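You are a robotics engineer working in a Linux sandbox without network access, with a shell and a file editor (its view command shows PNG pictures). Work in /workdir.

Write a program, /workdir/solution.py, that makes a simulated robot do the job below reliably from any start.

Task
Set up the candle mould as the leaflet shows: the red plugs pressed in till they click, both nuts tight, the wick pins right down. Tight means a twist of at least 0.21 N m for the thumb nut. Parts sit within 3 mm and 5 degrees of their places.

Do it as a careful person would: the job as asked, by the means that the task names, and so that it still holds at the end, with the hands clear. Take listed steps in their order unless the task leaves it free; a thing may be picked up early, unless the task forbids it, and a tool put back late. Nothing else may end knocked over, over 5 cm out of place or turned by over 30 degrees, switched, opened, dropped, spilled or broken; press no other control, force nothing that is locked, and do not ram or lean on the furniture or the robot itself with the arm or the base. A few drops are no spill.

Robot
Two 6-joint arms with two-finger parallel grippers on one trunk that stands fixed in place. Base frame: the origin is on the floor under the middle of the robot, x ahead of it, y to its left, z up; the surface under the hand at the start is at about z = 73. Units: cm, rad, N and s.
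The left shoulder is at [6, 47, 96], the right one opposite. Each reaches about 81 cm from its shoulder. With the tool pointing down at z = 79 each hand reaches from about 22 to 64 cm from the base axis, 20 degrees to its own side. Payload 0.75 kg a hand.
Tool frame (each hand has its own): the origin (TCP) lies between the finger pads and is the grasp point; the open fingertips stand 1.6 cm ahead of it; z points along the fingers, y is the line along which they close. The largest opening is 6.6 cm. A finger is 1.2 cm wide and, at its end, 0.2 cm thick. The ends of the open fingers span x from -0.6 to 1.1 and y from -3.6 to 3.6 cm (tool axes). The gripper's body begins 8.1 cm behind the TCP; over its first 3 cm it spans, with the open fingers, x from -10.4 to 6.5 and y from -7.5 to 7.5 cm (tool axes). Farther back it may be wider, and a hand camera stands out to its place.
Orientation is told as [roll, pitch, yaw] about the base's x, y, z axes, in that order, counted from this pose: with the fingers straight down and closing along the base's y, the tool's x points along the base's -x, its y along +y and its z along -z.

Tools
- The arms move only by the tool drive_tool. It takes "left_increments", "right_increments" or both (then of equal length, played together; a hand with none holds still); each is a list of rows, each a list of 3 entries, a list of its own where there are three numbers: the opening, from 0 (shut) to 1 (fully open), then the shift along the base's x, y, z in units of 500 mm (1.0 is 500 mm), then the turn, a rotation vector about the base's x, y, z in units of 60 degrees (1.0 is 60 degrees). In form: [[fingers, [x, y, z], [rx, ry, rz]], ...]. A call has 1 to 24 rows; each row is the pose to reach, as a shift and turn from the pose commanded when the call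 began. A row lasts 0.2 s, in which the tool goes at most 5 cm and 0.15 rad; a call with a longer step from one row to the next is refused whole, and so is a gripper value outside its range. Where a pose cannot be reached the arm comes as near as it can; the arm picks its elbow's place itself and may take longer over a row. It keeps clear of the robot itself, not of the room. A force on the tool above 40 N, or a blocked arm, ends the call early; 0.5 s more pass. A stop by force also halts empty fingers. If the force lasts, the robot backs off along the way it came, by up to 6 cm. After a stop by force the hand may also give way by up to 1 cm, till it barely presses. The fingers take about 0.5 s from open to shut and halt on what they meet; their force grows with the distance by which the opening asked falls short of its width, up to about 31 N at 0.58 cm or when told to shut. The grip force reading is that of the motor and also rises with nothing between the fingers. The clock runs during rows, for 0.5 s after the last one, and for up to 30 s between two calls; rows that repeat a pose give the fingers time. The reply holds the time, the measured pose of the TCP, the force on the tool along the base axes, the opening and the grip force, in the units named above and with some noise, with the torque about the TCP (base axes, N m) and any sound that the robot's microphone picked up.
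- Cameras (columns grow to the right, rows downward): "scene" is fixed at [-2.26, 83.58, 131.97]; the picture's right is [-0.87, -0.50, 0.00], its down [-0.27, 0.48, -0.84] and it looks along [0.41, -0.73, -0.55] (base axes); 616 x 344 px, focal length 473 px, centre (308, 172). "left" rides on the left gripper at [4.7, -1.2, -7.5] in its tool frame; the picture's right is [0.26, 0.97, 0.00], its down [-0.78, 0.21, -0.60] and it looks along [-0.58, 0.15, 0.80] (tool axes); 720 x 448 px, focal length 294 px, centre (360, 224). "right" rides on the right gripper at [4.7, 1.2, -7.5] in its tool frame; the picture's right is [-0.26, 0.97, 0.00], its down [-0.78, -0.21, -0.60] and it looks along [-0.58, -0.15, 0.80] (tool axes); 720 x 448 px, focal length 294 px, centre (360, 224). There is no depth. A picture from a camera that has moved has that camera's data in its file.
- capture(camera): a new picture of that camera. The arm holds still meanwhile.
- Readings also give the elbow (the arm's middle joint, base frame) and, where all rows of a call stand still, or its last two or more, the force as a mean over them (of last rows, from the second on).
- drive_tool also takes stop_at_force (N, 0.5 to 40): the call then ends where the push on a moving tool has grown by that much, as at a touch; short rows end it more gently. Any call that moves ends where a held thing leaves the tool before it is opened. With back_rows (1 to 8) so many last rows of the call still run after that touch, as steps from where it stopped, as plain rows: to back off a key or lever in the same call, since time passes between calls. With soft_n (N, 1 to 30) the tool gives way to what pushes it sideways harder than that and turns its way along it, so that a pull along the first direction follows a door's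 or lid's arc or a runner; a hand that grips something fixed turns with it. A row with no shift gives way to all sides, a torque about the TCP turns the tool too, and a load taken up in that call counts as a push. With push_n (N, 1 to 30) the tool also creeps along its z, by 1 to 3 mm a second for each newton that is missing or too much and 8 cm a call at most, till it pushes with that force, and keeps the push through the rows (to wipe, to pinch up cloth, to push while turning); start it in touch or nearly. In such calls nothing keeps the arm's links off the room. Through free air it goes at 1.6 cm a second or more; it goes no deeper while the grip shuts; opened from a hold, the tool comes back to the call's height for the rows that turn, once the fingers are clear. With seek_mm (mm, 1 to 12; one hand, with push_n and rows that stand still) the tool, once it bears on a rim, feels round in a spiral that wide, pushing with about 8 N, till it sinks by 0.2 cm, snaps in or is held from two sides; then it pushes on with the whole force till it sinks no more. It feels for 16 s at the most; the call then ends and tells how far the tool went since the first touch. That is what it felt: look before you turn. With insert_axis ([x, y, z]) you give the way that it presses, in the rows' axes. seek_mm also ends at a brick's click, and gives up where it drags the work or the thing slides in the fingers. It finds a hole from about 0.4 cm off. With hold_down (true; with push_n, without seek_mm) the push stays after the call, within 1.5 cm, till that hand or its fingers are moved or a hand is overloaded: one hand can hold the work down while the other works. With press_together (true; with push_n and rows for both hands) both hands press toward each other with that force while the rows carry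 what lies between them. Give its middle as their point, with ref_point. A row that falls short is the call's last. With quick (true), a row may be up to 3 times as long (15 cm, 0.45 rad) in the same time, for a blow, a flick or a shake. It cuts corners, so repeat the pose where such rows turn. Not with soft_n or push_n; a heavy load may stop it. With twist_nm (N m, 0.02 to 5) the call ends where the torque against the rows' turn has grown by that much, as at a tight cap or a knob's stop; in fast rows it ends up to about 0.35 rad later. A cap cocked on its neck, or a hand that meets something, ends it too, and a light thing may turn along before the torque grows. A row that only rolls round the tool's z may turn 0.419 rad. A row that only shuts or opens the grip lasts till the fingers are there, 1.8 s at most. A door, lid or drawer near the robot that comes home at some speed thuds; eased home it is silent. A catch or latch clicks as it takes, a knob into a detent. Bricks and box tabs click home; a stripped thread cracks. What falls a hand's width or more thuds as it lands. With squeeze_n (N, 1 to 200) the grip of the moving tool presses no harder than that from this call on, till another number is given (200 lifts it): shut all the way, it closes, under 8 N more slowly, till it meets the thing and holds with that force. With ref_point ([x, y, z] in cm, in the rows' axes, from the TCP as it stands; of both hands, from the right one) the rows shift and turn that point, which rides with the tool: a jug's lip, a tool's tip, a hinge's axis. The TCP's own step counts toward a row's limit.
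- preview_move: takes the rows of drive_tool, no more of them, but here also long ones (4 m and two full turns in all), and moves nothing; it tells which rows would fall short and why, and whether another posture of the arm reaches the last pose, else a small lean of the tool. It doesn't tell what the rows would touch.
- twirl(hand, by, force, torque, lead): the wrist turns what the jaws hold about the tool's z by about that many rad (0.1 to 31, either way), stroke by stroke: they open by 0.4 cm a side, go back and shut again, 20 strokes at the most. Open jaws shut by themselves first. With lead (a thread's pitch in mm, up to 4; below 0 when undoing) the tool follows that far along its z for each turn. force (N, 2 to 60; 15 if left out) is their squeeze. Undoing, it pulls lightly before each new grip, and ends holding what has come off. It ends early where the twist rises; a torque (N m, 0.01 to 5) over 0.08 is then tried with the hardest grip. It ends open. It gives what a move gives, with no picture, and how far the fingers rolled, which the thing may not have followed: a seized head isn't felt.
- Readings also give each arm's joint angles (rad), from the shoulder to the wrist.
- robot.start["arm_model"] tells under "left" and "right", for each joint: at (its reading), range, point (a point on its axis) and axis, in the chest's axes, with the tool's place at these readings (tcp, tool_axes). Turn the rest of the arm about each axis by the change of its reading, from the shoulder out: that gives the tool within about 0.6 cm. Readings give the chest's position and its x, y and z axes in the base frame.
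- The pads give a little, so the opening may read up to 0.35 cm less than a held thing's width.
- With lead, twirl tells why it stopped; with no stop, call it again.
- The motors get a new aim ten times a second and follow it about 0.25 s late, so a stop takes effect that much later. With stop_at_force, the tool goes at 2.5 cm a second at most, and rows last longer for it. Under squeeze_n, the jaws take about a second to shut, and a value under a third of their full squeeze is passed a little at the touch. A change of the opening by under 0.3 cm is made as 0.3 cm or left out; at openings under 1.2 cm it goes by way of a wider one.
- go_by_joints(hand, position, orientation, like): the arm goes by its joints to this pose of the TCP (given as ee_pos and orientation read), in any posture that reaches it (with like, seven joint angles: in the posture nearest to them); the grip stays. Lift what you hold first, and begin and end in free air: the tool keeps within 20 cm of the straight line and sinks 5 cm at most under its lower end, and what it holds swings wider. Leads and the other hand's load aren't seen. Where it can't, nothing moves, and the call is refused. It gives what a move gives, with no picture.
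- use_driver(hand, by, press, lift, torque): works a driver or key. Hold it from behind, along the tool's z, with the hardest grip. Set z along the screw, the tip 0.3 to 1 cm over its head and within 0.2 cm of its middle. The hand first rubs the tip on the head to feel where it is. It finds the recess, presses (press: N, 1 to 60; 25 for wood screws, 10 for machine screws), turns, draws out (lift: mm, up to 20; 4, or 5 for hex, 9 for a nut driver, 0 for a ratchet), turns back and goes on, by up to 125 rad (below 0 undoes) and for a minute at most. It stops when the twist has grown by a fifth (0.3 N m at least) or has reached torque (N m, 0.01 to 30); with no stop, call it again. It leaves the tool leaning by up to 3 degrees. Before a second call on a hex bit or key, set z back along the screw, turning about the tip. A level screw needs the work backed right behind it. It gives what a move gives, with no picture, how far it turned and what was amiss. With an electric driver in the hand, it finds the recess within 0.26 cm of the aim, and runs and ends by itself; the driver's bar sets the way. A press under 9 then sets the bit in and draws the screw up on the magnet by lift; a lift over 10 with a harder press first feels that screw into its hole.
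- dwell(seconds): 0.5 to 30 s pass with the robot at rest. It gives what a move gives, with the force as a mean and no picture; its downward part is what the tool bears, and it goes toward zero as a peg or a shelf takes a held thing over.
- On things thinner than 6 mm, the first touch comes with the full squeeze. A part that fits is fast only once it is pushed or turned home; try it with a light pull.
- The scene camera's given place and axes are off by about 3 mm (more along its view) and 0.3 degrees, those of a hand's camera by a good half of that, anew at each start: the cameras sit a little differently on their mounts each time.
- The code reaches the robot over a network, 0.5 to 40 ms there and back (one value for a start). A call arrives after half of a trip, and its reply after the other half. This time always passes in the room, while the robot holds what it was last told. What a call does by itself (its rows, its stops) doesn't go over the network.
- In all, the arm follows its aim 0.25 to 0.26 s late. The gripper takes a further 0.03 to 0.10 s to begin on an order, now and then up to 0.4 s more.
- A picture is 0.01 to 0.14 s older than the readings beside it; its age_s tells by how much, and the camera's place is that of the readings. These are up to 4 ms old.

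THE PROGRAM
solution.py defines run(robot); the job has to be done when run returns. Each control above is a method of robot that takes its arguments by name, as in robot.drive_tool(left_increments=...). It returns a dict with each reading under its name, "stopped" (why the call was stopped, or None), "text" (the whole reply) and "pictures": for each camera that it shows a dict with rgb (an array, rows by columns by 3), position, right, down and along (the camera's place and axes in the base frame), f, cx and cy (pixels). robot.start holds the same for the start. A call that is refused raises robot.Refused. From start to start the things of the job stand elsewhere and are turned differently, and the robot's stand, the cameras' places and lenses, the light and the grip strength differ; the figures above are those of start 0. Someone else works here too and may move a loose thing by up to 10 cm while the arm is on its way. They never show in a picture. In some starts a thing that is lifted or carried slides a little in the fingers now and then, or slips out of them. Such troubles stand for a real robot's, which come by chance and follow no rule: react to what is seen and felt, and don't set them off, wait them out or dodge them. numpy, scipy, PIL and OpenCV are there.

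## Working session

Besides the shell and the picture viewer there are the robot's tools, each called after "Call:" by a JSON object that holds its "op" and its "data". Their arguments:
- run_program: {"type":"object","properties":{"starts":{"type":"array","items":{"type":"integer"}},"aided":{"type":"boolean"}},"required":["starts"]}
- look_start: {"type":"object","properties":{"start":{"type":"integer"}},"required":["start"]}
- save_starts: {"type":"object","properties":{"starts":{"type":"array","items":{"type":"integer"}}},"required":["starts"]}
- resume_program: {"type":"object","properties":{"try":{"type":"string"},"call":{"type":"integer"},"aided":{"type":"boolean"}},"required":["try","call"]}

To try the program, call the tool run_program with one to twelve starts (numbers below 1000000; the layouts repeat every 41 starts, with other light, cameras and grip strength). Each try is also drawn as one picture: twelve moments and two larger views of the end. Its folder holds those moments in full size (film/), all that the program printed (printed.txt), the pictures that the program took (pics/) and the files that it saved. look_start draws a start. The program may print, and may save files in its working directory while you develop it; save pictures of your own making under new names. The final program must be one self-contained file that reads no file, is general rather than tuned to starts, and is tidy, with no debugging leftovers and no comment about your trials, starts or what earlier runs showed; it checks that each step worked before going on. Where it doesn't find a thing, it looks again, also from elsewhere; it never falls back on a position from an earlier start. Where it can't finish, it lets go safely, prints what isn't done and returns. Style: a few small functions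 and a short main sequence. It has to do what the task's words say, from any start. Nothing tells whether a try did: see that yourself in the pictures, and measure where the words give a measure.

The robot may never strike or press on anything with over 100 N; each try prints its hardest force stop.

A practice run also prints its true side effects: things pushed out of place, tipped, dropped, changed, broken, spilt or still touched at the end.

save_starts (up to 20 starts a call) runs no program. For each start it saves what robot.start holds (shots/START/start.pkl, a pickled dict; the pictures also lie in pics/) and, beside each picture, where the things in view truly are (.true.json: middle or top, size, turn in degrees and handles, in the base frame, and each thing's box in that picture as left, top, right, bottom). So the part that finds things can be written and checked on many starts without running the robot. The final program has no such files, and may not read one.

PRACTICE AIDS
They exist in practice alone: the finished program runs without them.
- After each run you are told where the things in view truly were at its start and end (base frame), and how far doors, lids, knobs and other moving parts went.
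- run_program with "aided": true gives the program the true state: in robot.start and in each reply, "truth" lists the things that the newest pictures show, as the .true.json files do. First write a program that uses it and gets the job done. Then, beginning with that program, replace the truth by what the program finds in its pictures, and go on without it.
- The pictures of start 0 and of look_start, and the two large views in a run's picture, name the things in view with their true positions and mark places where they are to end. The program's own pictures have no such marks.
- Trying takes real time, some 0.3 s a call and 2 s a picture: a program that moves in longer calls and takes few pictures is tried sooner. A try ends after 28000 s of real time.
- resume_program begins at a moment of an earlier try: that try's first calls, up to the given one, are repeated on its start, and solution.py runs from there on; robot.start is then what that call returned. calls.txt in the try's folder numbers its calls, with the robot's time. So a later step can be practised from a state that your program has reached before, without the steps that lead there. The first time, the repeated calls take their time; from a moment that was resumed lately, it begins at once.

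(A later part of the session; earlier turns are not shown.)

Call:
{"op": "run_program", "data": {"starts": [4,16,59,22,24,25,27,30,35,38,40,3], "aided": true}}

```text
start 4: the program ran to its end; ended at 1616 s after 749 calls; force stops 0; side effects: none; picture: runs/030_start4/film.png
truly, at the start (base frame, cm): pouring pan middle [30.9, 4.9, 73.7], turned 89.0 degrees; wick bar middle [41.4, 7.8, 73.6], turned -101.0 degrees; mould tube middle [55.7, 0.9, 77.2], turned 143.0 degrees; wick pin middle [58.2, -14.5, 80.0], turned -90.0 degrees; mould tube middle [43.9, -12.7, 77.2], turned 150.0 degrees; wick pin middle [58.2, -17.9, 80.0], turned -90.0 degrees; mould tube middle [37.3, -32.7, 77.2], turned 179.0 degrees; wick pin middle [58.2, -21.3, 80.0], turned -90.0 degrees; mould tube middle [56.7, -7.0, 77.2], turned -157.0 degrees; wick pin middle [58.2, -24.7, 80.0], turned -90.0 degrees; rubber plug middle [32.5, 38.0, 74.2], turned 30.0 degrees; rubber plug middle [35.1, 25.1, 74.2], turned 171.0 degrees; rubber plug middle [34.8, 31.1, 74.2], turned -92.0 degrees; rubber plug middle [45.3, 28.9, 74.2], turned -101.0 degrees; thumb nut middle [51.9, 26.3, 73.7], turned 85.0 degrees; thumb nut middle [55.4, 20.5, 73.7], turned 144.0 degrees
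truly, at the end (base frame, cm): pouring pan middle [50.2, 5.0, 84.8], turned 90.0 degrees; wick bar middle [50.2, 5.0, 86.1], turned -90.0 degrees; mould tube middle [50.3, 7.5, 79.8], turned 120.0 degrees; wick pin middle [50.2, 2.5, 82.1], turned -36.0 degrees; mould tube middle [50.2, 12.5, 79.8], turned 110.0 degrees; wick pin middle [50.2, -2.5, 82.1], turned -50.0 degrees; mould tube middle [50.2, -2.5, 79.8], turned -124.0 degrees; wick pin middle [50.2, 7.5, 82.1], turned -102.0 degrees; mould tube middle [50.2, 2.5, 79.8], turned 169.0 degrees; wick pin middle [50.2, 12.5, 82.1], turned -109.0 degrees; rubber plug middle [50.2, 12.5, 75.4], turned 36.0 degrees; rubber plug middle [50.2, 2.5, 75.4], turned -174.0 degrees; rubber plug middle [50.2, 7.5, 75.4], turned -120.0 degrees; rubber plug middle [50.2, -2.5, 75.4], turned -77.0 degrees; thumb nut middle [50.2, 16.8, 87.4], turned 17.0 degrees; thumb nut middle [50.2, -6.8, 87.4], turned 86.0 degrees
The candle mould is set up.

start 16: the program ran to its end; ended at 1676 s after 775 calls; force stops 0; side effects: none; picture: runs/030_start16/film.png
truly, at the start (base frame, cm): pouring pan middle [31.3, -25.3, 73.7], turned -86.0 degrees; wick bar middle [40.8, -12.2, 73.6], turned -87.0 degrees; mould tube middle [49.9, -57.5, 77.2], turned -15.0 degrees; wick pin middle [58.2, -34.5, 80.0], turned -90.0 degrees; mould tube middle [38.0, -51.4, 77.2], turned 7.0 degrees; wick pin middle [58.2, -37.9, 80.0], turned -90.0 degrees; mould tube middle [57.0, -23.6, 77.2], turned 119.0 degrees; wick pin middle [58.2, -41.3, 80.0], turned -90.0 degrees; mould tube middle [43.7, -36.9, 77.2], turned 129.0 degrees; wick pin middle [58.2, -44.7, 80.0], turned -90.0 degrees; rubber plug middle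 [35.8, 13.1, 74.2], turned -74.0 degrees; rubber plug middle [33.6, 0.0, 74.2], turned -109.0 degrees; rubber plug middle [44.9, 13.0, 74.2], turned 69.0 degrees; rubber plug middle [45.0, 6.6, 74.2], turned -92.0 degrees; thumb nut middle [58.5, 12.0, 73.7], turned -128.0 degrees; thumb nut middle [53.7, 6.1, 73.7], turned -163.0 degrees
truly, at the end (base frame, cm): pouring pan middle [50.1, -15.0, 84.8], turned 90.0 degrees; wick bar middle [50.1, -15.1, 86.1], turned -90.0 degrees; mould tube middle [50.2, -22.5, 79.8], turned 75.0 degrees; wick pin middle [50.2, -7.5, 82.1], turned -38.0 degrees; mould tube middle [50.2, -17.5, 79.8], turned 85.0 degrees; wick pin middle [50.2, -12.5, 82.1], turned -39.0 degrees; mould tube middle [50.2, -7.5, 79.8], turned -175.0 degrees; wick pin middle [50.2, -17.5, 82.1], turned -63.0 degrees; mould tube middle [50.2, -12.5, 79.8], turned 167.0 degrees; wick pin middle [50.2, -22.5, 82.1], turned -68.0 degrees; rubber plug middle [50.2, -7.5, 75.4], turned -93.0 degrees; rubber plug middle [50.2, -17.5, 75.4], turned -133.0 degrees; rubber plug middle [50.2, -12.5, 75.4], turned 4.0 degrees; rubber plug middle [50.2, -22.5, 75.4], turned 180.0 degrees; thumb nut middle [50.2, -3.2, 87.4], turned 119.0 degrees; thumb nut middle [50.2, -26.8, 87.4], turned 76.0 degrees
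Trying again, since a plug is not where it was.
The candle mould is set up.

start 59: the program ran to its end; ended at 2031 s after 908 calls; force stops 0; side effects: none; picture: runs/030_start59/film.png
truly, at the start (base frame, cm): pouring pan middle [35.8, 1.9, 73.7], turned -90.0 degrees; wick bar middle [61.5, 17.9, 73.6], turned 96.0 degrees; mould tube middle [54.9, -43.2, 77.2], turned -169.0 degrees; wick pin middle [63.2, -19.5, 80.0], turned -90.0 degrees; mould tube middle [48.4, -10.3, 77.2], turned 12.0 degrees; wick pin middle [63.2, -22.9, 80.0], turned -90.0 degrees; mould tube middle [45.1, -4.5, 77.2], turned 163.0 degrees; wick pin middle [63.2, -26.3, 80.0], turned -90.0 degrees; mould tube middle [44.8, -28.9, 77.2], turned 143.0 degrees; wick pin middle [63.2, -29.7, 80.0], turned -90.0 degrees; rubber plug middle [37.6, 27.4, 74.2], turned -110.0 degrees; rubber plug middle [41.7, 20.2, 74.2], turned -85.0 degrees; rubber plug middle [52.8, 30.4, 74.2], turned -116.0 degrees; rubber plug middle [48.3, 9.6, 74.2], turned 159.0 degrees; thumb nut middle [53.2, 21.7, 73.7], turned 176.0 degrees; thumb nut middle [48.1, 17.8, 73.7], turned 173.0 degrees
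truly, at the end (base frame, cm): pouring pan middle [55.2, -0.1, 84.8], turned -90.0 degrees; wick bar middle [55.2, -0.1, 86.1], turned 90.0 degrees; mould tube middle [55.2, -7.5, 79.8], turned -69.0 degrees; wick pin middle [55.3, 2.5, 82.1], turned -33.0 degrees; mould tube middle [55.2, -2.4, 79.8], turned -43.0 degrees; wick pin middle [55.3, -2.5, 82.1], turned -35.0 degrees; mould tube middle [55.2, 2.6, 79.8], turned 166.0 degrees; wick pin middle [55.3, -7.5, 82.1], turned -73.0 degrees; mould tube middle [55.2, 7.6, 79.8], turned 166.0 degrees; wick pin middle [55.2, 7.5, 82.1], turned -109.0 degrees; rubber plug middle [55.2, -2.5, 75.4], turned -73.0 degrees; rubber plug middle [55.2, 7.5, 75.4], turned 42.0 degrees; rubber plug middle [55.2, 2.5, 75.4], turned -52.0 degrees; rubber plug middle [55.2, -7.5, 75.4], turned 96.0 degrees; thumb nut middle [55.2, 11.8, 87.4], turned 92.0 degrees; thumb nut middle [55.2, -11.8, 87.4], turned 19.0 degrees
Trying again, since out of the left arm's reach.
Trying again, since something is in the right hand's way.
Trying again, since stopped in row 11 (right hand): the held thing left the tool; the commanded pose is now the measured one.
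Not done: a pan does not sit right. Still to be put in place: pan.

start 22: the program ran to its end; ended at 1618 s after 735 calls; force stops 0; side effects: none; picture: runs/030_start22/film.png
truly, at the start (base frame, cm): pouring pan middle [28.3, -9.5, 73.7], turned -90.0 degrees; wick bar middle [39.0, -10.0, 73.6], turned -91.0 degrees; mould tube middle [28.3, -35.0, 77.2], turned -160.0 degrees; wick pin middle [53.2, -29.5, 80.0], turned -90.0 degrees; mould tube middle [46.3, -33.2, 77.2], turned -142.0 degrees; wick pin middle [53.2, -32.9, 80.0], turned -90.0 degrees; mould tube middle [52.5, -17.8, 77.2], turned 69.0 degrees; wick pin middle [53.2, -36.3, 80.0], turned -90.0 degrees; mould tube middle [66.4, -45.3, 77.2], turned -134.0 degrees; wick pin middle [53.2, -39.7, 80.0], turned -90.0 degrees; rubber plug middle [26.6, 18.5, 74.2], turned -81.0 degrees; rubber plug middle [26.2, 9.5, 74.2], turned -65.0 degrees; rubber plug middle [36.0, 17.9, 74.2], turned -1.0 degrees; rubber plug middle [35.0, 8.7, 74.2], turned -72.0 degrees; thumb nut middle [54.4, 18.4, 73.7], turned -67.0 degrees; thumb nut middle [42.7, 11.7, 73.7], turned 0.0 degrees
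truly, at the end (base frame, cm): pouring pan middle [45.2, -9.9, 84.8], turned 90.0 degrees; wick bar middle [45.2, -9.9, 86.1], turned -90.0 degrees; mould tube middle [45.1, -12.5, 79.8], turned -123.0 degrees; wick pin middle [45.2, -2.5, 82.1], turned -26.0 degrees; mould tube middle [45.2, -7.5, 79.8], turned -105.0 degrees; wick pin middle [45.2, -7.5, 82.1], turned -61.0 degrees; mould tube middle [45.2, -2.5, 79.8], turned 133.0 degrees; wick pin middle [45.2, -12.5, 82.1], turned -60.0 degrees; mould tube middle [45.2, -17.5, 79.8], turned -50.0 degrees; wick pin middle [45.2, -17.5, 82.1], turned -62.0 degrees; rubber plug middle [45.2, -7.5, 75.4], turned -98.0 degrees; rubber plug middle [45.2, -2.5, 75.4], turned -124.0 degrees; rubber plug middle [45.2, -12.5, 75.4], turned -62.0 degrees; rubber plug middle [45.2, -17.5, 75.4], turned -158.0 degrees; thumb nut middle [45.2, 1.8, 87.4], turned 168.0 degrees; thumb nut middle [45.2, -21.8, 87.4], turned -88.0 degrees
Trying again, since a plug is not where it was.
The candle mould is set up.

start 24: the program ran to its end; ended at 1561 s after 686 calls; force stops 1, the hardest at 40 N; side effects: none; picture: runs/030_start24/film.png
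truly, at the start (base frame, cm): pouring pan middle [31.7, -3.1, 73.7], turned -87.0 degrees; wick bar middle [38.7, 7.7, 73.6], turned -91.0 degrees; mould tube middle [45.4, -13.3, 77.2], turned 178.0 degrees; wick pin middle [58.2, -14.5, 80.0], turned -90.0 degrees; mould tube middle [45.3, -27.2, 77.2], turned 101.0 degrees; wick pin middle [58.2, -17.9, 80.0], turned -90.0 degrees; mould tube middle [31.6, -22.3, 77.2], turned 130.0 degrees; wick pin middle [58.2, -21.3, 80.0], turned -90.0 degrees; mould tube middle [50.2, -36.3, 77.2], turned -9.0 degrees; wick pin middle [58.2, -24.7, 80.0], turned -90.0 degrees; rubber plug middle [31.8, 33.3, 74.2], turned -17.0 degrees; rubber plug middle [31.4, 23.3, 74.2], turned -99.0 degrees; rubber plug middle [43.9, 33.7, 74.2], turned -76.0 degrees; rubber plug middle [39.3, 27.2, 74.2], turned 8.0 degrees; thumb nut middle [63.3, 31.1, 73.7], turned 109.0 degrees; thumb nut middle [44.3, 11.1, 73.7], turned 0.0 degrees
truly, at the end (base frame, cm): pouring pan middle [50.2, 5.0, 84.8], turned -90.0 degrees; wick bar middle [50.2, 5.0, 86.1], turned 90.0 degrees; mould tube middle [50.2, 12.5, 79.8], turned 137.0 degrees; wick pin middle [50.3, 2.5, 82.1], turned -49.0 degrees; mould tube middle [50.2, 2.5, 79.8], turned 169.0 degrees; wick pin middle [50.2, -2.5, 82.1], turned -49.0 degrees; mould tube middle [50.2, 7.5, 79.8], turned 173.0 degrees; wick pin middle [50.3, 7.5, 82.1], turned -101.0 degrees; mould tube middle [50.2, -2.5, 79.8], turned 59.0 degrees; wick pin middle [50.2, 12.4, 82.1], turned -108.0 degrees; rubber plug middle [50.2, 2.5, 75.4], turned -11.0 degrees; rubber plug middle [50.2, 7.5, 75.4], turned -110.0 degrees; rubber plug middle [50.2, 12.5, 75.4], turned -64.0 degrees; rubber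 plug middle [50.2, -2.5, 75.4], turned 14.0 degrees; thumb nut middle [50.2, 16.8, 87.4], turned 24.0 degrees; thumb nut middle [50.2, -6.8, 87.4], turned -158.0 degrees
The candle mould is set up.

start 25: the program ran to its end; ended at 1467 s after 671 calls; force stops 0; side effects: none; picture: runs/030_start25/film.png
truly, at the start (base frame, cm): pouring pan middle [28.2, -1.7, 73.7], turned -87.0 degrees; wick bar middle [37.9, 0.6, 73.6], turned -81.0 degrees; mould tube middle [44.5, -21.6, 77.2], turned -163.0 degrees; wick pin middle [53.2, -19.5, 80.0], turned -90.0 degrees; mould tube middle [65.2, -27.3, 77.2], turned -16.0 degrees; wick pin middle [53.2, -22.9, 80.0], turned -90.0 degrees; mould tube middle [31.4, -22.2, 77.2], turned 39.0 degrees; wick pin middle [53.2, -26.3, 80.0], turned -90.0 degrees; mould tube middle [32.4, -33.9, 77.2], turned -8.0 degrees; wick pin middle [53.2, -29.7, 80.0], turned -90.0 degrees; rubber plug middle [27.0, 27.6, 74.2], turned -116.0 degrees; rubber plug middle [25.3, 17.4, 74.2], turned 134.0 degrees; rubber plug middle [38.5, 27.7, 74.2], turned 176.0 degrees; rubber plug middle [34.8, 20.7, 74.2], turned -1.0 degrees; thumb nut middle [48.5, 22.6, 73.7], turned -83.0 degrees; thumb nut middle [40.3, 20.9, 73.7], turned 111.0 degrees
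truly, at the end (base frame, cm): pouring pan middle [45.2, -0.1, 84.8], turned -90.0 degrees; wick bar middle [45.1, 0.1, 86.1], turned -90.0 degrees; mould tube middle [45.2, 7.5, 79.8], turned -177.0 degrees; wick pin middle [45.2, 7.7, 82.1], turned -29.0 degrees; mould tube middle [45.2, -2.5, 79.8], turned 14.0 degrees; wick pin middle [45.2, 2.6, 82.1], turned -29.0 degrees; mould tube middle [45.2, 2.5, 79.8], turned 36.0 degrees; wick pin middle [45.2, -2.5, 82.1], turned -30.0 degrees; mould tube middle [45.2, -7.5, 79.8], turned 48.0 degrees; wick pin middle [45.1, -7.5, 82.1], turned -42.0 degrees; rubber plug middle [45.2, 2.5, 75.4], turned -123.0 degrees; rubber plug middle [45.2, 7.5, 75.4], turned 72.0 degrees; rubber plug middle [45.2, -2.5, 75.4], turned 144.0 degrees; rubber plug middle [45.2, -7.5, 75.4], turned -6.0 degrees; thumb nut middle [45.2, 11.8, 87.4], turned -162.0 degrees; thumb nut middle [45.2, -11.8, 87.4], turned 19.0 degrees
The candle mould is set up.

start 27: the program ran to its end; ended at 1548 s after 689 calls; force stops 0; side effects: none; picture: runs/030_start27/film.png
truly, at the start (base frame, cm): pouring pan middle [30.0, 0.3, 73.7], turned 79.0 degrees; wick bar middle [52.9, 16.3, 73.6], turned 88.0 degrees; mould tube middle [37.5, -26.5, 77.2], turned -73.0 degrees; wick pin middle [53.2, -19.5, 80.0], turned -90.0 degrees; mould tube middle [51.2, -10.8, 77.2], turned -114.0 degrees; wick pin middle [53.2, -22.9, 80.0], turned -90.0 degrees; mould tube middle [30.8, -21.8, 77.2], turned -52.0 degrees; wick pin middle [53.2, -26.3, 80.0], turned -90.0 degrees; mould tube middle [43.7, -23.4, 77.2], turned 120.0 degrees; wick pin middle [53.2, -29.7, 80.0], turned -90.0 degrees; rubber plug middle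 [28.3, 29.6, 74.2], turned -80.0 degrees; rubber plug middle [25.6, 19.4, 74.2], turned 177.0 degrees; rubber plug middle [35.1, 30.8, 74.2], turned -96.0 degrees; rubber plug middle [37.1, 18.3, 74.2], turned 110.0 degrees; thumb nut middle [41.1, 27.5, 73.7], turned -130.0 degrees; thumb nut middle [47.1, 23.1, 73.7], turned 54.0 degrees
truly, at the end (base frame, cm): pouring pan middle [45.2, 0.0, 84.8], turned 90.0 degrees; wick bar middle [45.2, 0.0, 86.1], turned 90.0 degrees; mould tube middle [45.2, -2.5, 79.8], turned -57.0 degrees; wick pin middle [45.3, 7.6, 82.1], turned -29.0 degrees; mould tube middle [45.2, -7.5, 79.8], turned -138.0 degrees; wick pin middle [45.3, 2.5, 82.1], turned -30.0 degrees; mould tube middle [45.2, 2.6, 79.8], turned -34.0 degrees; wick pin middle [45.2, -2.5, 82.1], turned -30.0 degrees; mould tube middle [45.2, 7.5, 79.8], turned 178.0 degrees; wick pin middle [45.2, -7.5, 82.1], turned -42.0 degrees; rubber plug middle [45.2, 2.5, 75.4], turned -93.0 degrees; rubber plug middle [45.2, -2.5, 75.4], turned -129.0 degrees; rubber plug middle [45.2, 7.5, 75.4], turned -87.0 degrees; rubber plug middle [45.2, -7.5, 75.4], turned 142.0 degrees; thumb nut middle [45.2, 11.8, 87.4], turned 131.0 degrees; tea packet middle [28.7, -49.0, 73.9], turned -90.0 degrees
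Trying again, since stopped in row 5 (right hand): the held thing left the tool; the commanded pose is now the measured one.
The candle mould is set up.

start 30: the program ran to its end; ended at 1631 s after 733 calls; force stops 0; side effects: none; picture: runs/030_start30/film.png
truly, at the start (base frame, cm): pouring pan middle [31.8, 2.9, 73.7], turned -96.0 degrees; wick bar middle [42.1, 0.8, 73.6], turned -101.0 degrees; mould tube middle [49.6, -15.4, 77.2], turned 180.0 degrees; wick pin middle [58.2, -14.5, 80.0], turned -90.0 degrees; mould tube middle [44.1, -35.2, 77.2], turned 108.0 degrees; wick pin middle [58.2, -17.9, 80.0], turned -90.0 degrees; mould tube middle [57.7, 13.1, 77.2], turned -122.0 degrees; wick pin middle [58.2, -21.3, 80.0], turned -90.0 degrees; mould tube middle [39.5, -22.7, 77.2], turned 61.0 degrees; wick pin middle [58.2, -24.7, 80.0], turned -90.0 degrees; rubber plug middle [34.2, 34.5, 74.2], turned 32.0 degrees; rubber plug middle [42.3, 19.4, 74.2], turned -88.0 degrees; rubber plug middle [43.2, 36.7, 74.2], turned 146.0 degrees; rubber plug middle [48.5, 29.9, 74.2], turned -107.0 degrees; thumb nut middle [65.5, 28.4, 73.7], turned -175.0 degrees; thumb nut middle [64.4, 21.0, 73.7], turned -60.0 degrees
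truly, at the end (base frame, cm): pouring pan middle [50.1, 5.0, 84.8], turned -90.0 degrees; wick bar middle [50.2, 5.1, 86.1], turned -90.0 degrees; mould tube middle [50.2, 7.5, 79.8], turned -141.0 degrees; wick pin middle [50.2, 2.6, 82.1], turned -122.0 degrees; mould tube middle [50.2, -2.5, 79.8], turned 172.0 degrees; wick pin middle [50.2, -2.4, 82.1], turned -49.0 degrees; mould tube middle [50.2, 12.5, 79.8], turned -156.0 degrees; wick pin middle [50.2, 7.6, 82.1], turned -88.0 degrees; mould tube middle [50.2, 2.5, 79.8], turned 48.0 degrees; wick pin middle [50.1, 12.5, 82.1], turned -96.0 degrees; rubber plug middle [50.2, 7.5, 75.4], turned 0.0 degrees; rubber plug middle [50.2, -2.5, 75.4], turned -153.0 degrees; rubber plug middle [50.2, 12.5, 75.4], turned -163.0 degrees; rubber plug middle [50.2, 2.5, 75.4], turned -140.0 degrees; thumb nut middle [50.2, 16.8, 87.4], turned 115.0 degrees; thumb nut middle [50.2, -6.8, 87.4], turned -116.0 degrees
Trying again, since stopped in row 7 (right hand): the held thing left the tool; the commanded pose is now the measured one.
Trying again, since stopped in row 19 (left hand): the held thing left the tool; the commanded pose is now the measured one.
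The candle mould is set up.

start 35: the program ran to its end; ended at 1437 s after 659 calls; force stops 0; side effects: none; picture: runs/030_start35/film.png
truly, at the start (base frame, cm): pouring pan middle [27.1, 2.9, 73.7], turned -88.0 degrees; wick bar middle [32.9, 1.9, 73.6], turned -90.0 degrees; mould tube middle [50.7, 8.1, 77.2], turned -8.0 degrees; wick pin middle [53.2, -14.5, 80.0], turned -90.0 degrees; mould tube middle [41.3, -10.2, 77.2], turned -22.0 degrees; wick pin middle [53.2, -17.9, 80.0], turned -90.0 degrees; mould tube middle [30.7, -19.5, 77.2], turned -67.0 degrees; wick pin middle [53.2, -21.3, 80.0], turned -90.0 degrees; mould tube middle [42.8, -27.1, 77.2], turned 163.0 degrees; wick pin middle [53.2, -24.7, 80.0], turned -90.0 degrees; rubber plug middle [30.4, 32.1, 74.2], turned -62.0 degrees; rubber plug middle [27.8, 23.9, 74.2], turned 96.0 degrees; rubber plug middle [47.9, 30.0, 74.2], turned 70.0 degrees; rubber plug middle [38.5, 26.2, 74.2], turned -107.0 degrees; thumb nut middle [55.4, 30.0, 73.7], turned -154.0 degrees; thumb nut middle [52.0, 18.8, 73.7], turned 72.0 degrees
truly, at the end (base frame, cm): pouring pan middle [45.2, 5.0, 84.8], turned -90.0 degrees; wick bar middle [45.2, 5.0, 86.1], turned -90.0 degrees; mould tube middle [45.2, 7.6, 79.8], turned -24.0 degrees; wick pin middle [45.2, 7.6, 82.1], turned -34.0 degrees; mould tube middle [45.3, 12.5, 79.8], turned -76.0 degrees; wick pin middle [45.2, 2.6, 82.1], turned -34.0 degrees; mould tube middle [45.2, 2.5, 79.8], turned -64.0 degrees; wick pin middle [45.2, -2.5, 82.1], turned -47.0 degrees; mould tube middle [45.1, -2.5, 79.8], turned -141.0 degrees; wick pin middle [45.2, 12.4, 82.1], turned -95.0 degrees; rubber plug middle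 [45.2, 7.5, 75.4], turned -21.0 degrees; rubber plug middle [45.2, 12.5, 75.4], turned -161.0 degrees; rubber plug middle [45.2, 2.5, 75.4], turned 55.0 degrees; rubber plug middle [45.2, -2.5, 75.4], turned -114.0 degrees; thumb nut middle [45.2, 16.8, 87.4], turned 134.0 degrees; thumb nut middle [45.2, -6.8, 87.4], turned -67.0 degrees
Trying again, since the fingers got no good hold of a plug.
The candle mould is set up.

start 38: the program ran to its end; ended at 1662 s after 734 calls; force stops 0; side effects: none; picture: runs/030_start38/film.png
truly, at the start (base frame, cm): pouring pan middle [32.9, -3.4, 73.7], turned 82.0 degrees; wick bar middle [42.7, -6.8, 73.6], turned -89.0 degrees; mould tube middle [34.0, -30.5, 77.2], turned -124.0 degrees; wick pin middle [58.2, -14.5, 80.0], turned -90.0 degrees; mould tube middle [56.2, -5.6, 77.2], turned 106.0 degrees; wick pin middle [58.2, -17.9, 80.0], turned -90.0 degrees; mould tube middle [48.8, -31.5, 77.2], turned -119.0 degrees; wick pin middle [58.2, -21.3, 80.0], turned -90.0 degrees; mould tube middle [65.4, -29.2, 77.2], turned 90.0 degrees; wick pin middle [58.2, -24.7, 80.0], turned -90.0 degrees; rubber plug middle [31.1, 35.3, 74.2], turned 149.0 degrees; rubber plug middle [42.7, 17.2, 74.2], turned -54.0 degrees; rubber plug middle [34.7, 25.4, 74.2], turned -85.0 degrees; rubber plug middle [44.4, 30.4, 74.2], turned -64.0 degrees; thumb nut middle [57.4, 28.9, 73.7], turned -83.0 degrees; thumb nut middle [51.4, 29.5, 73.7], turned -73.0 degrees
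truly, at the end (base frame, cm): pouring pan middle [50.1, 5.0, 84.8], turned 90.0 degrees; wick bar middle [50.1, 5.0, 86.1], turned -90.0 degrees; mould tube middle [50.2, 2.5, 79.8], turned -140.0 degrees; wick pin middle [50.1, 2.5, 82.1], turned -25.0 degrees; mould tube middle [50.2, 12.5, 79.8], turned 148.0 degrees; wick pin middle [50.2, -2.5, 82.1], turned -49.0 degrees; mould tube middle [50.3, -2.5, 79.8], turned -57.0 degrees; wick pin middle [50.2, 7.6, 82.1], turned -102.0 degrees; mould tube middle [50.2, 7.4, 79.8], turned 89.0 degrees; wick pin middle [50.1, 12.5, 82.1], turned -107.0 degrees; rubber plug middle [50.2, 12.5, 75.4], turned -129.0 degrees; rubber plug middle [50.2, -2.5, 75.4], turned -111.0 degrees; rubber plug middle [50.2, 2.5, 75.4], turned -68.0 degrees; rubber plug middle [50.2, 7.5, 75.4], turned -96.0 degrees; thumb nut middle [50.2, -6.8, 87.4], turned -124.0 degrees; thumb nut middle [50.2, 16.8, 87.4], turned -155.0 degrees
The candle mould is set up.

start 40: the program ran to its end; ended at 1563 s after 679 calls; force stops 0; side effects: none; picture: runs/030_start40/film.png
truly, at the start (base frame, cm): pouring pan middle [33.6, -4.9, 73.7], turned -84.0 degrees; wick bar middle [44.1, -8.7, 73.6], turned -81.0 degrees; mould tube middle [44.9, -35.0, 77.2], turned -45.0 degrees; wick pin middle [58.2, -19.5, 80.0], turned -90.0 degrees; mould tube middle [43.4, -29.2, 77.2], turned -179.0 degrees; wick pin middle [58.2, -22.9, 80.0], turned -90.0 degrees; mould tube middle [51.5, -19.8, 77.2], turned 16.0 degrees; wick pin middle [58.2, -26.3, 80.0], turned -90.0 degrees; wick pin middle [58.2, -29.7, 80.0], turned -90.0 degrees; rubber plug middle [33.2, 29.1, 74.2], turned -18.0 degrees; rubber plug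 middle [37.1, 15.5, 74.2], turned 127.0 degrees; rubber plug middle [47.1, 32.7, 74.2], turned 20.0 degrees; rubber plug middle [44.5, 12.1, 74.2], turned 76.0 degrees; thumb nut middle [42.1, 22.8, 73.7], turned -127.0 degrees; thumb nut middle [51.7, 24.9, 73.7], turned 13.0 degrees; green gift box left lid wing middle [33.0, -74.6, 73.1], turned to 0.0 degrees (shut 90.0, open 0.0)
truly, at the end (base frame, cm): pouring pan middle [33.6, -4.9, 73.7], turned -84.0 degrees; wick bar middle [44.1, -8.7, 73.6], turned -81.0 degrees; mould tube middle [50.2, -2.5, 79.9], turned -17.0 degrees; wick pin middle [58.2, -19.5, 80.0], turned -90.0 degrees; mould tube middle [50.2, 2.5, 79.9], turned -120.0 degrees; wick pin middle [58.2, -22.9, 80.0], turned -90.0 degrees; mould tube middle [50.2, 7.5, 79.9], turned 71.0 degrees; wick pin middle [58.2, -26.3, 80.0], turned -90.0 degrees; mould tube middle [73.6, -22.2, 77.2], turned -28.0 degrees; wick pin middle [58.2, -29.7, 80.0], turned -90.0 degrees; rubber plug middle [50.2, 7.5, 75.4], turned 54.0 degrees; rubber plug middle [50.2, -7.5, 75.4], turned 26.0 degrees; thumb nut middle [42.1, 22.8, 73.7], turned -127.0 degrees; thumb nut middle [51.7, 24.9, 73.7], turned 13.0 degrees; tea packet middle [33.7, -49.0, 73.9], turned -90.0 degrees; beeswax tealight middle [42.7, -49.5, 73.8], turned -90.0 degrees
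truly, parts that move: green gift box left lid wing turns from 90 (shut) to 0 (open) degrees: 0 at the start, 0 to 0 on the way, 0 at the end
Trying again, since a tube is not where it was.
Trying again, since a tube is not where it was.
Trying again, since a tube is not where it was.
Trying again, since a tube is not where it was.
Not done: a tube could not be put in its place. Still to be put in place: tubes, pan, bar, nuts, pins.

start 3: the program ran to its end; ended at 1464 s after 658 calls; force stops 0; side effects: none; picture: runs/030_start3/film.png
truly, at the start (base frame, cm): wick bar middle [34.2, -9.3, 73.6], turned 85.0 degrees; mould tube middle [33.1, -37.0, 77.2], turned 147.0 degrees; wick pin middle [48.2, -24.5, 80.0], turned -90.0 degrees; mould tube middle [32.0, -28.1, 77.2], turned -74.0 degrees; wick pin middle [48.2, -27.9, 80.0], turned -90.0 degrees; mould tube middle [45.8, -18.5, 77.2], turned -29.0 degrees; wick pin middle [48.2, -31.3, 80.0], turned -90.0 degrees; mould tube middle [43.2, -39.9, 77.2], turned -122.0 degrees; wick pin middle [48.2, -34.7, 80.0], turned -90.0 degrees; rubber plug middle [33.8, 20.9, 74.2], turned -5.0 degrees; rubber plug middle [34.5, 9.0, 74.2], turned -88.0 degrees; thumb nut middle [45.6, 7.6, 73.7], turned 127.0 degrees; thumb nut middle [47.6, 15.4, 73.7], turned 136.0 degrees; mould leaflet middle [62.0, 3.0, 86.3], turned -89.0 degrees; beeswax tealight middle [32.7, -54.5, 73.8], turned -90.0 degrees; tea packet middle [23.7, -54.0, 73.9], turned -90.0 degrees
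truly, at the end (base frame, cm): pouring pan middle [40.2, -5.1, 84.8], turned -90.0 degrees; wick bar middle [40.2, -5.1, 86.1], turned 90.0 degrees; mould tube middle [40.2, -7.5, 79.8], turned -172.0 degrees; wick pin middle [40.3, 2.5, 82.1], turned -27.0 degrees; mould tube middle [40.2, -2.5, 79.8], turned -57.0 degrees; wick pin middle [40.1, -2.5, 82.1], turned -99.0 degrees; mould tube middle [40.2, 2.6, 79.8], turned -81.0 degrees; wick pin middle [40.2, -7.5, 82.1], turned -62.0 degrees; mould tube middle [40.2, -12.5, 79.8], turned -64.0 degrees; wick pin middle [40.2, -12.5, 82.1], turned -60.0 degrees; rubber plug middle [40.2, 2.5, 75.4], turned -158.0 degrees; rubber plug middle [40.2, -2.5, 75.4], turned 51.0 degrees; rubber plug middle [40.2, -7.5, 75.4], turned 4.0 degrees; rubber plug middle [40.2, -12.5, 75.4], turned -148.0 degrees; thumb nut middle [40.2, -16.8, 87.4], turned 26.0 degrees; thumb nut middle [40.2, 6.8, 87.4], turned 86.0 degrees
Not done: a pan does not sit right. Still to be put in place: pan.
```

```bash
cd /workdir/runs; echo == 40; grep -v "settle\|in hand\|^   *true-est\|probe\|  down " 030_start40/log.txt | cut -c1-190 | grep -v "check tube.*50\. " | head -70; echo == 59; tail -19 030_start59/log.txt | cut -c1-170; echo == 3; tail -19 030_start3/log.txt | cut -c1-170
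```

```text
== 40
left base [50.99  2.04 -0.58  0.02  0.01  0.04] 0.93 147
left tips [-0.09  0.06  0.04] 0.92
right base [-0.26 -4.1  -0.38 -0.07 -0.01  0.  ] 0.93 149
right tips [ 0.12 -0.15 -0.16] 0.95
leaflet [  6.23 -13.2    0.02  -0.     0.    -0.12] 0.74 block [  7.97 -24.46   0.06  -0.    -0.    -0.  ] 0.82
  found plug [-3.13 32.66 -0.01] [ 0. -0.  1.] 0.92 762
  found plug [-5.76 12.1   0.03] [-0. -0.  1.] 0.87 921
  found plug [-13.09  15.51   0.03] [-0.  0.  1.] 0.88 575
  found plug [-17.01  29.05   0.03] [ 0. -0.  1.] 0.87 385
  found tube [  1.31 -19.83  -0.  ] [-0. -0.  1.] 0.89 921
  found tube [ -6.82 -29.26  -0.  ] [-0. -0.  1.] 0.83 948
  found tube [ -5.3  -35.     0.02] [-0. -0.  1.] 0.73 762
  found pan [-16.61  -4.93  -0.02] [-0. -0.  1.] 0.88 924
  found bar [-6.15 -8.69  0.03] [ 0. -0.  1.] 0.97 1946
  found nut [-8.07 22.75  0.03] [-0. -0.  1.] 0.94 809
  found nut [ 1.51 24.91  0.02] [-0. -0.  1.] 0.92 685
  found pin [  8.08 -29.61   0.54] [ 0.   -0.02  1.  ] 0.87 303
  found pin [  8.01 -22.8    0.5 ] [ 0.01 -0.02  1.  ] 0.84 400
  found pin [  8.03 -26.23   0.51] [ 0.01 -0.02  1.  ] 0.84 379
  found pin [  8.03 -19.4    0.51] [ 0.01 -0.02  1.  ] 0.83 451
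== checkpoint explored call 118 t 250.8 {'cpu': (0, 192), 'go_by_joints': (2, 2), 'drive_tool': (64, 272), 'capture': (52, 89)}
  pick plug [-5.8 12.1  0. ] left tilt 42 0 hd -6 to [ 0.  -7.5  1.2] hd -50 cost 1.1 t 212.8 call 118
    located [-0.04  0.01  0.  ] 0.89 66 others []
    width 2.56 11.0 off [0.26 0.1  0.21]
      22 [0.   0.04 1.06] [-0.1  0.2  0.1] [-2.8, 3.6, 23.8] 2.78 1
    check plug [-0.2 -0.1  0.1] [-0.1  0.1 -0. ] 0.84 0.83 49 error 0.02         true-est [0. 0. 0.] 26.0 0
  pick plug [-13.1  15.5   0. ] left tilt 28 0 hd 3 to [ 0.  -2.5  1.2] hd -48 cost 0.7 t 321.2 call 139
    located [-0.01  0.    0.01] 0.93 67 others []
    width 2.53 10.4 off [0.16 0.08 0.21]
      22 [0.03 0.02 1.04] [0.1 0.1 0.1] [-1.8, 1.6, 20.5] 2.85 2
    check plug [-0.2 -0.2  0.1] [-0.1  0.3 -0. ] 0.86 0.91 50 error 0.02         true-est [0. 0. 0.] 78.0 0
  pick plug [-17.   29.1   0. ] left tilt 35 0 hd -9 to [0.  2.5 1.2] hd -9 cost 1.0 t 355.1 call 157
    located [-0.01 -0.04  0.01] 0.87 67 others []
    width 2.5 11.5 off [ 0.28 -0.05  0.2 ]
      22 [0.05 0.   1.1 ] [-0.1  0.1  0.2] [-1.7, 3.3, 21.8] 2.78 3
    check plug [-0.2 -0.2  0.1] [0.  0.2 0. ] 0.87 0.93 49 error 0.02         true-est [0. 0. 0.] -21.0 0
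  pick plug [-3.1 32.7 -0. ] left tilt 42 0 hd -31 to [0.  7.5 1.2] hd 7 cost 1.2 t 399.1 call 176
    located [0.03 0.04 0.04] 0.87 67 others []
    width 2.56 10.2 off [ 0.29 -0.04  0.24]
      22 [-0.06  0.01  1.06] [-0.2  0.2  0.3] [1.0, -0.6, 22.8] 2.78 4
    check plug [-0.4 -0.2  0.2] [-0.  0. -0.] 0.76 0.78 49 error 0.02         true-est [0. 0. 0.] 54.0 0
== checkpoint plug call 202 t 459.3 {'cpu': (0, 236), 'go_by_joints': (2, 2), 'drive_tool': (135, 739), 'capture': (65, 115)}
  pick tube [  1.3 -19.8  -0. ] right tilt 42 0 hd -6 to [0.  7.5 2.6] hd 50 cost 0.9 t 281.4 call 202
    located [-0.02 -0.06  0.04] 0.86 84 others []
    width 3.33 28.7 off [ 0.23 -0.05  0.23]
      5 [ 0.05 -0.02  2.57] [-0.1 -0.1  0.1] [-1.5, -2.4, 6.6] 3.33 4
    check tube [ 0.2 -0.   0.3] [ 0.  -0.2 -0. ] 0.95 0.96 84 error 0.03         true-est [0.  0.  0.2] 71.0 0
  pick tube [ -6.8 -29.3  -0. ] right tilt 35 0 hd -11 to [0.  2.5 2.6] hd 48 cost 0.7 t 501.8 call 221
    located [ 0.06 -0.    0.06] 0.88 88 others []
    width 3.3 29.1 off [0.2  0.   0.22]
      5 [0.07 0.02 2.65] [-0.  -0.1 -0.1] [-2.2, -0.8, 9.1] 3.3 4
    check tube [ 0.1 -0.5 -0. ] [-0.1 -0.2 -0. ] 0.94 0.95 84 error 0.01         true-est [0.  0.  0.2] -120.0 0
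  pick tube [ -5.3 -35.    0. ] right tilt 20 0 hd 17 to [ 0.  -2.5  2.6] hd 45 cost 0.5 t 544.2 call 242
    located [ 0.04 -0.05  0.06] 0.92 96 others []
    width 3.36 29.0 off [0.1  0.04 0.14]
      5 [ 0.01 -0.01  2.64] [ 0.  -0.1 -0.1] [-1.3, -1.8, 10.2] 3.36 4
    check tube [ 0.3  0.5 -0. ] [-0.1 -0.3 -0. ] 0.99 0.99 84 error 0.01         true-est [0.  0.  0.2] -17.0 0
  found tube [ -5.53 -35.26   0.01] [ 0. -0.  1.] 0.72 97
  pick tube [ -5.5 -35.3   0. ] right tilt 20 0 hd 17 to [ 0.  -7.5  2.6] hd 77 cost 0.7 t 586.5 call 270
    located [ 0.15  0.1  -0.  ] 0.3 96 others []
Trying again, since a tube is not where it was.
  found tube [ -5.52 -35.39   0.  ] [ 0. -0.  1.] 0.69 97
  pick tube [ -5.5 -35.4   0. ] right tilt 20 0 hd 17 to [ 0.  -7.5  2.6] hd 77 cost 0.7 t 756.6 call 342
    located [ 0.31 -0.29  0.02] 0.36 96 others []
Trying again, since a tube is not where it was.
  found tube [ -5.56 -35.23   0.  ] [-0.  0.  1.] 0.68 97
  pick tube [ -5.6 -35.2   0. ] right tilt 20 0 hd 17 to [ 0.  -7.5  2.6] hd 77 cost 0.7 t 924.5 call 414
    located [0.32 0.05 0.03] 0.36 96 others []
Trying again, since a tube is not where it was.
  found tube [ -5.6  -35.31  -0.01] [0. 0. 1.] 0.71 97
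== 59
    check pin [ 0.5 -2.8  1.4] [-1.2 -0.3 -0. ] 0.75 0.79 0.89 31 error 0.15         true-est [ 1.  0. -0.] -73.0 0
    check plug [1.8 0.2 1. ] [-0.   0.1  0. ] 0.63 0.36 22 error 0.1         true-est [0. 0. 0.] -52.0 0
    check plug [-0.3  0.1  1. ] [0.1 0.1 0. ] 0.75 0.77 32 error 0.1         true-est [0. 0. 0.] 96.0 0
    check plug [1.3 0.8 0.8] [-0.1  0.   0. ] 0.64 0.55 28 error 0.09         true-est [0. 0. 0.] -73.0 0
    check tube [0.6 0.5 0. ] [-0.1  0.1  0. ] 0.8 0.75 23 error 0.0         true-est [ 0.   1.  -0.8] 166.0 0
    check tube [0.4 0.7 0. ] [0. 0. 0.] 0.77 0.8 22 error 0.0         true-est [ 0.   1.  -0.8] 166.0 0
    check pan [ 0.3 -0.  -1.9] [0.1 6.2 0.1] 0.72 0.79 84 error 0.5         true-est [ 0.  -1.  -0.3] -90.0 0
    check bar [0.3 0.6 0.2] [-0.3  0.3  0.2] 0.89 0.89 107 error 0.09         true-est [ 0.  -1.  -0.3] 90.0 0
    check nut [ 0.   0.1 -0.6] [ 0.2 -0.3 -0. ] 0.97 0.93 73 error 0.07         true-est [ 0.   0.  -1.1] 19.0 0
    check nut [ 0.1 -0.3 -0.6] [ 0.1  0.2 -0. ] 0.93 0.93 55 error 0.07         true-est [ 0.   0.  -1.1] 92.0 0
    check pin [-0.  -0.   0.3] [ 0.1 -0.  -0. ] 0.81 0.77 0.81 26 error 0.03         true-est [ 0.  0. -0.] -109.0 0
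    check pin [ 0.8 -0.1  0.2] [-0.1 -0.1 -0. ] 1.0 0.96 0.96 26 error 0.03         true-est [ 1.  0. -0.] -73.0 0
    check pin [ 0.8 -0.   0.1] [ 0. -0. -0.] 0.65 0.69 0.7 26 error 0.01         true-est [ 1.  0. -0.] -33.0 0
    check pin [ 0.5 -0.5  0. ] [ 0.  -0.1  0. ] 0.81 0.81 0.45 4 error 0.0         true-est [ 1.  0. -0.] -35.0 0
    check plug [-0.1  0.  -4.8] [ 0.7 -0.7  0. ] 0.65 0.75 18 error 0.52         true-est [0. 0. 0.] 42.0 0
    check tube [0.2 1.  0. ] [-0.  -0.2  0. ] 1.0 1.0 21 error 0.0         true-est [ 0.   1.  -0.8] -43.0 0
    check tube [-0.1 -0.3  0. ] [-0.1 -0.1 -0. ] 0.81 0.86 21 error 0.0         true-est [ 0.   0.  -0.8] -69.0 0
== checkpoint trouble call 907 t 2026.7 {'cpu': (0, 330), 'go_by_joints': (3, 3), 'drive_tool': (778, 3411), 'capture': (126, 176)}
Not done: a pan does not sit right. Still to be put in place: pan.
== 3
    check pin [-0.  -0.4 -0.1] [-0.1 -0.  -0. ] 0.74 0.73 0.67 24 error 0.01         true-est [ 0.  0. -0.] -60.0 0
    check plug [-0.2  1.8  2. ] [-0.2  0.1  0. ] 0.54 0.6 32 error 0.2         true-est [0. 0. 0.] 4.0 0
    check plug [-0.4  1.9  0.8] [-0.2  0.  -0. ] 0.9 0.73 10 error 0.09         true-est [0. 0. 0.] -148.0 0
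    check plug [1.8 1.1 1.4] [-0.1  0.2 -0. ] 0.77 0.81 9 error 0.14         true-est [0. 0. 0.] 51.0 0
    check plug [0.1 0.1 0.5] [-0.1  0.  -0. ] 0.62 0.64 12 error 0.05         true-est [0. 0. 0.] -158.0 0
    check tube [0.9 1.6 0. ] [-0.4  0.1  0. ] 0.93 0.93 15 error 0.01         true-est [ 0.   1.  -0.8] -81.0 0
    check tube [-0.3 -0.2  0. ] [ 0.1 -0.1 -0. ] 0.93 0.93 15 error 0.0         true-est [ 0.   0.  -0.8] -64.0 0
    check tube [0.3 0.  0. ] [0. 0. 0.] 1.0 1.0 15 error 0.0         true-est [ 0.   0.  -0.8] -57.0 0
    check tube [ 0.3 -0.5  0. ] [-0.  0.  0.] 0.93 1.0 15 error 0.0         true-est [ 0.   0.  -0.8] -172.0 0
    check pan [-0.1  0.3 -1.9] [ 0.  -7.5  0.1] 0.8 0.88 91 error 0.54         true-est [ 0.  -1.  -0.3] -90.0 0
    check bar [ 0.3 -0.6 -1. ] [ 0.  -0.1  0.1] 0.91 0.9 83 error 0.11         true-est [ 0.  -1.  -0.3] 90.0 0
    check nut [-0.3 -0.5  0.1] [ 0.1 -0.1  0. ] 1.0 1.0 55 error 0.02         true-est [ 0.   0.  -1.1] 26.0 0
    check nut [-0.2  0.  -0.8] [ 0.2  0.1 -0. ] 0.95 0.95 55 error 0.09         true-est [ 0.   0.  -1.1] 86.0 0
    check pin [ 0.1 -0.3  0. ] [-0.1 -0.1 -0. ] 1.0 1.0 0.69 24 error 0.0         true-est [ 0.  0. -0.] -60.0 0
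    check pin [ 0.1 -0.4  0. ] [0. 0. 0.] 1.0 1.0 0.56 5 error 0.0         true-est [ 0.  0. -0.] -62.0 0
    check pin [ 1.4  0.  -0.6] [-0.2 -0.7  0. ] 0.64 0.75 0.71 26 error 0.07         true-est [-1.  0. -0.] -99.0 0
    check pin [ 0.4 -0.3  0.2] [-0.  0.  0.] 0.64 0.64 0.6 24 error 0.02         true-est [ 1.  0. -0.] -27.0 0
== checkpoint trouble call 657 t 1459.6 {'cpu': (0, 277), 'go_by_joints': (2, 2), 'drive_tool': (557, 2440), 'capture': (98, 148)}
Not done: a pan does not sit right. Still to be put in place: pan.
```

```bash
cd /workdir/runs; echo == 24; grep -n -B12 -A8 "STOP" 030_start24/log.txt | cut -c1-260; echo == 59; grep -n -B9 -A3 "Trying" 030_start59/log.txt | cut -c1-200; echo == 35;  grep -n -B5 -A3 "Trying" 030_start35/log.txt | cut -c1-200
```

```text
== 24
66-       settle [1.0, 0.8]
67-      probe [-0.04 -0.09  1.81] [ 0.2 -0.3  0.2] [-5.6, 3.0, 6.0] 2.8 3
68-    in hand [ 0.6  0.1 -0.2] [-0.1 -0.5 -0. ] [0.86, 0.88] 51 base [(0.74, 41)] [-0.2 -0.2  0.2] 
69-         true-est [ 1.1  0.9 -0.7] -61.0 1
70-       settle [0.4]
71-      probe [ 0.21 -0.19  1.96] [-0.  -0.6 -0.2] [-7.1, 4.8, 10.2] 2.77 3
72-    in hand [-0.7  0.2  0.3] [0.4 1.2 0. ] [0.8, 0.86] 51 base [(0.68, 42)] [-0.2 -0.2  0.1] 
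73-         true-est [ 0.6  1.  -1. ] -61.0 2
74-       settle [0.7]
75-      probe [-0.06 -0.06  1.37] [-0.2 -0.1 -0. ] [-1.7, 1.8, 2.0] 2.77 3
76-      down [-0.04 -0.07  1.36] [-0.2 -0.1  0.1] [-4.1, 1.9, 2.6] 2.77 3
77-      22 [-0.08 -0.06  1.2 ] [0.  0.2 0.4] [-6.1, 4.0, 27.6] 2.77 4
78:    STOP ["left joints allow a turn about the tool's z of: [4.712, -1.222]", 'stops so far: 1, the hardest at 40 N', 'stopped in row 1 (left hand): the force on the tool passed its limit at 40 N (the readings are from after the stop); the commanded pose is 
79-    check plug [-0.5 -0.1  0.3] [-0.   0.1 -0. ] 0.9 0.9 49 error 0.03         true-est [0. 0. 0.] -64.0 0
80-== checkpoint plug call 144 t 316.3 {'cpu': (0, 187), 'go_by_joints': (3, 3), 'drive_tool': (102, 573), 'capture': (39, 66)}
81-  pick tube [ -4.8 -18.3   0. ] left tilt 42 0 hd -44 to [0.  7.5 2.6] hd -85 cost 1.3 t 316.3 call 144
82-    located [-0.   -0.03  0.  ] 0.81 84 others []
83-       settle [1.3]
84-    width 3.3 27.3 off [ 0.37 -0.05  0.25]
85-    in hand [-0.3 -0.1 -0.2] [-0.2  0.4 -0. ] [0.75, 0.76] 48 base [(0.6, 67)] [-0.1  0.3 -0. ] 
86-         true-est [-0.3 -0.   0.1] 137.0 0
== 59
59-         true-est [0.4 0.2 0. ] -22.0 0
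60-       settle [2.0, 1.6, 0.7]
61-      probe [ 0.18 -0.25  1.89] [-0.4 -0.8  0.3] [-1.9, 1.7, 3.8] 2.78 1
62-    in hand [-0.5 -0.4  0.5] [-0.5 -1.3  0. ] [0.72, 0.76] 54 base [(0.69, 53)] [0.2 0.  0.1] 
63-         true-est [ 0.9 -0.1 -0.4] -23.0 2
64-       settle [1.7, 2.7, 1.2]
65-      probe [ 0.22 -0.21  2.05] [-0.2 -1.   0.2] [-1.2, 1.8, 4.1] 2.78 1
66-    in hand [0.9 0.1 0.2] [ 0.2 -2.9 -0. ] [0.68, 0.68] 54 base [(0.76, 49)] [0.  0.  0.2] 
67-         true-est [ 1.  -0.7 -1.4] -24.0 4
68:Trying again, since out of the left arm's reach.
69-    in hand [ 0.4  0.1 -0.1] [ 0.1 -0.9 -0. ] [0.73, 0.81] 53 base [(0.86, 13)] [ 0.  0. -0.] 
70-         true-est [ 0.3 -0.6 -1.4] -88.0 5
71-       settle [1.8]
--
133-      down [-0.15 -0.07  2.66] [0.1 0.2 0.1] [-2.1, -1.5, 1.5] 3.34 4
134-      5 [-0.06  0.11  2.62] [-0.1 -0.2  0. ] [-0.7, -0.6, 7.6] 3.34 4
135-    check tube [0.3 0.5 0.1] [ 0.1  0.4 -0. ] 0.94 0.85 84 error 0.02         true-est [0.  1.  0.2] 166.0 0
136-  pick tube [-19.4 -17.3   0. ] right tilt 28 0 hd 93 to [ 0.  -2.5  2.6] hd 54 cost 1.0 t 590.4 call 269
137-    located [-0.04  0.13  0.01] 0.94 91 others []
138-       settle [0.3]
139-    width 3.3 32.8 off [ 0.22 -0.1   0.15]
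140-    in hand [ 0.2  1.2 -0.5] [ 0.9 -0.8 -0. ] [0.33, 0.59] 77 base [(0.82, 22)] [ 0.  0. -0.] 
141-         true-est [ -7.7  -4.9 -17. ] -20.0 5
142:Trying again, since something is in the right hand's way.
143-    in hand [-12.8   4.1 -16.8] [ 3.   3.5 -0.1] [0.27, 0.92] 71 base [(0.97, 21)] [ 0.  0. -0.] SLID
144-         true-est [-0.2 -0.4 -0.2] 18.0 6
145-       settle [2.5, 1.4]
--
156-      probe [-0.04  0.03  2.82] [0.2 0.3 0.2] [-0.7, -0.3, 0.2] 3.28 4
157-      down [-0.05  0.03  2.79] [0.2 0.3 0.2] [-0.8, -0.5, -0.5] 3.28 4
158-      5 [-0.05  0.06  2.61] [0.1 0.1 0.1] [-1.7, -0.9, 5.4] 3.28 4
159-    check tube [ 0.2  0.7 -0.1] [ 0.  -0.1 -0. ] 0.99 0.99 84 error 0.01         true-est [-1.   0.   0.2] -44.0 0
160-  pick tube [ -0.3 -43.3   0. ] right tilt 28 0 hd 4 to [ 0.  -7.5  2.6] hd 87 cost 1.0 t 690.4 call 316
161-    located [ 0.    0.07 -0.03] 0.9 89 others []
162-       settle [1.4]
163-    width 3.34 32.9 off [ 0.07 -0.06  0.38]
164-    STOP ["right joints allow a turn about the tool's z of: [4.014, -1.92]", 'stopped in row 11 (right hand): the held thing left the tool; the commanded pose is now the measured one']
165:Trying again, since stopped in row 11 (right hand): the held thing left the tool; the commanded pose is now the measured one.
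166-  found tube [ -9.42 -10.1    1.75] [-0.76 -0.65  0.  ] 0.79 113
167-    check tube [-0.7  0.   0.2] [-0.2 -0.2  0. ] 0.25 0.29 252 error 0.02         true-est [-1.  50.   0.2] -44.0 0
168-  pick tube [ -9.4 -10.1   1.8] right tilt -35 0 hd -50 to [-19.4 -15.3   0. ] hd 47 cost 1.6 t 729.0 call 334
== 35
52-    check plug [-0.3 -0.2  0.1] [ 0.1  0.4 -0. ] 0.79 0.79 57 error 0.03         true-est [0. 0. 0.] 55.0 0
53-  pick plug [-14.8  27.1   0. ] left tilt 0 0 hd -31 to [0.  2.5 1.2] hd 3 cost 0.7 t 226.1 call 104
54-    located [ 0.07  0.04 -0.02] 0.85 75 others []
55-       settle [0.6]
56-    width 0.0 25.7 off [-0.19  0.08 -0.13]
57:Trying again, since the fingers got no good hold of a plug.
58-  found plug [-9.95 19.95 -0.03] [-0.  0.  1.] 0.8 232
59-    check plug [-1.4 -2.3  0.6] [ 0.3 -0.1 -0. ] 0.46 0.4 101 error 0.07         true-est [  0. -50.   0.] 55.0 0
60-    check plug [-1.3 -3.5  1.1] [ 0.3 -0.1  0. ] 0.3 0.32 185 error 0.13         true-est [   0. -100.    0.] 55.0 0
```

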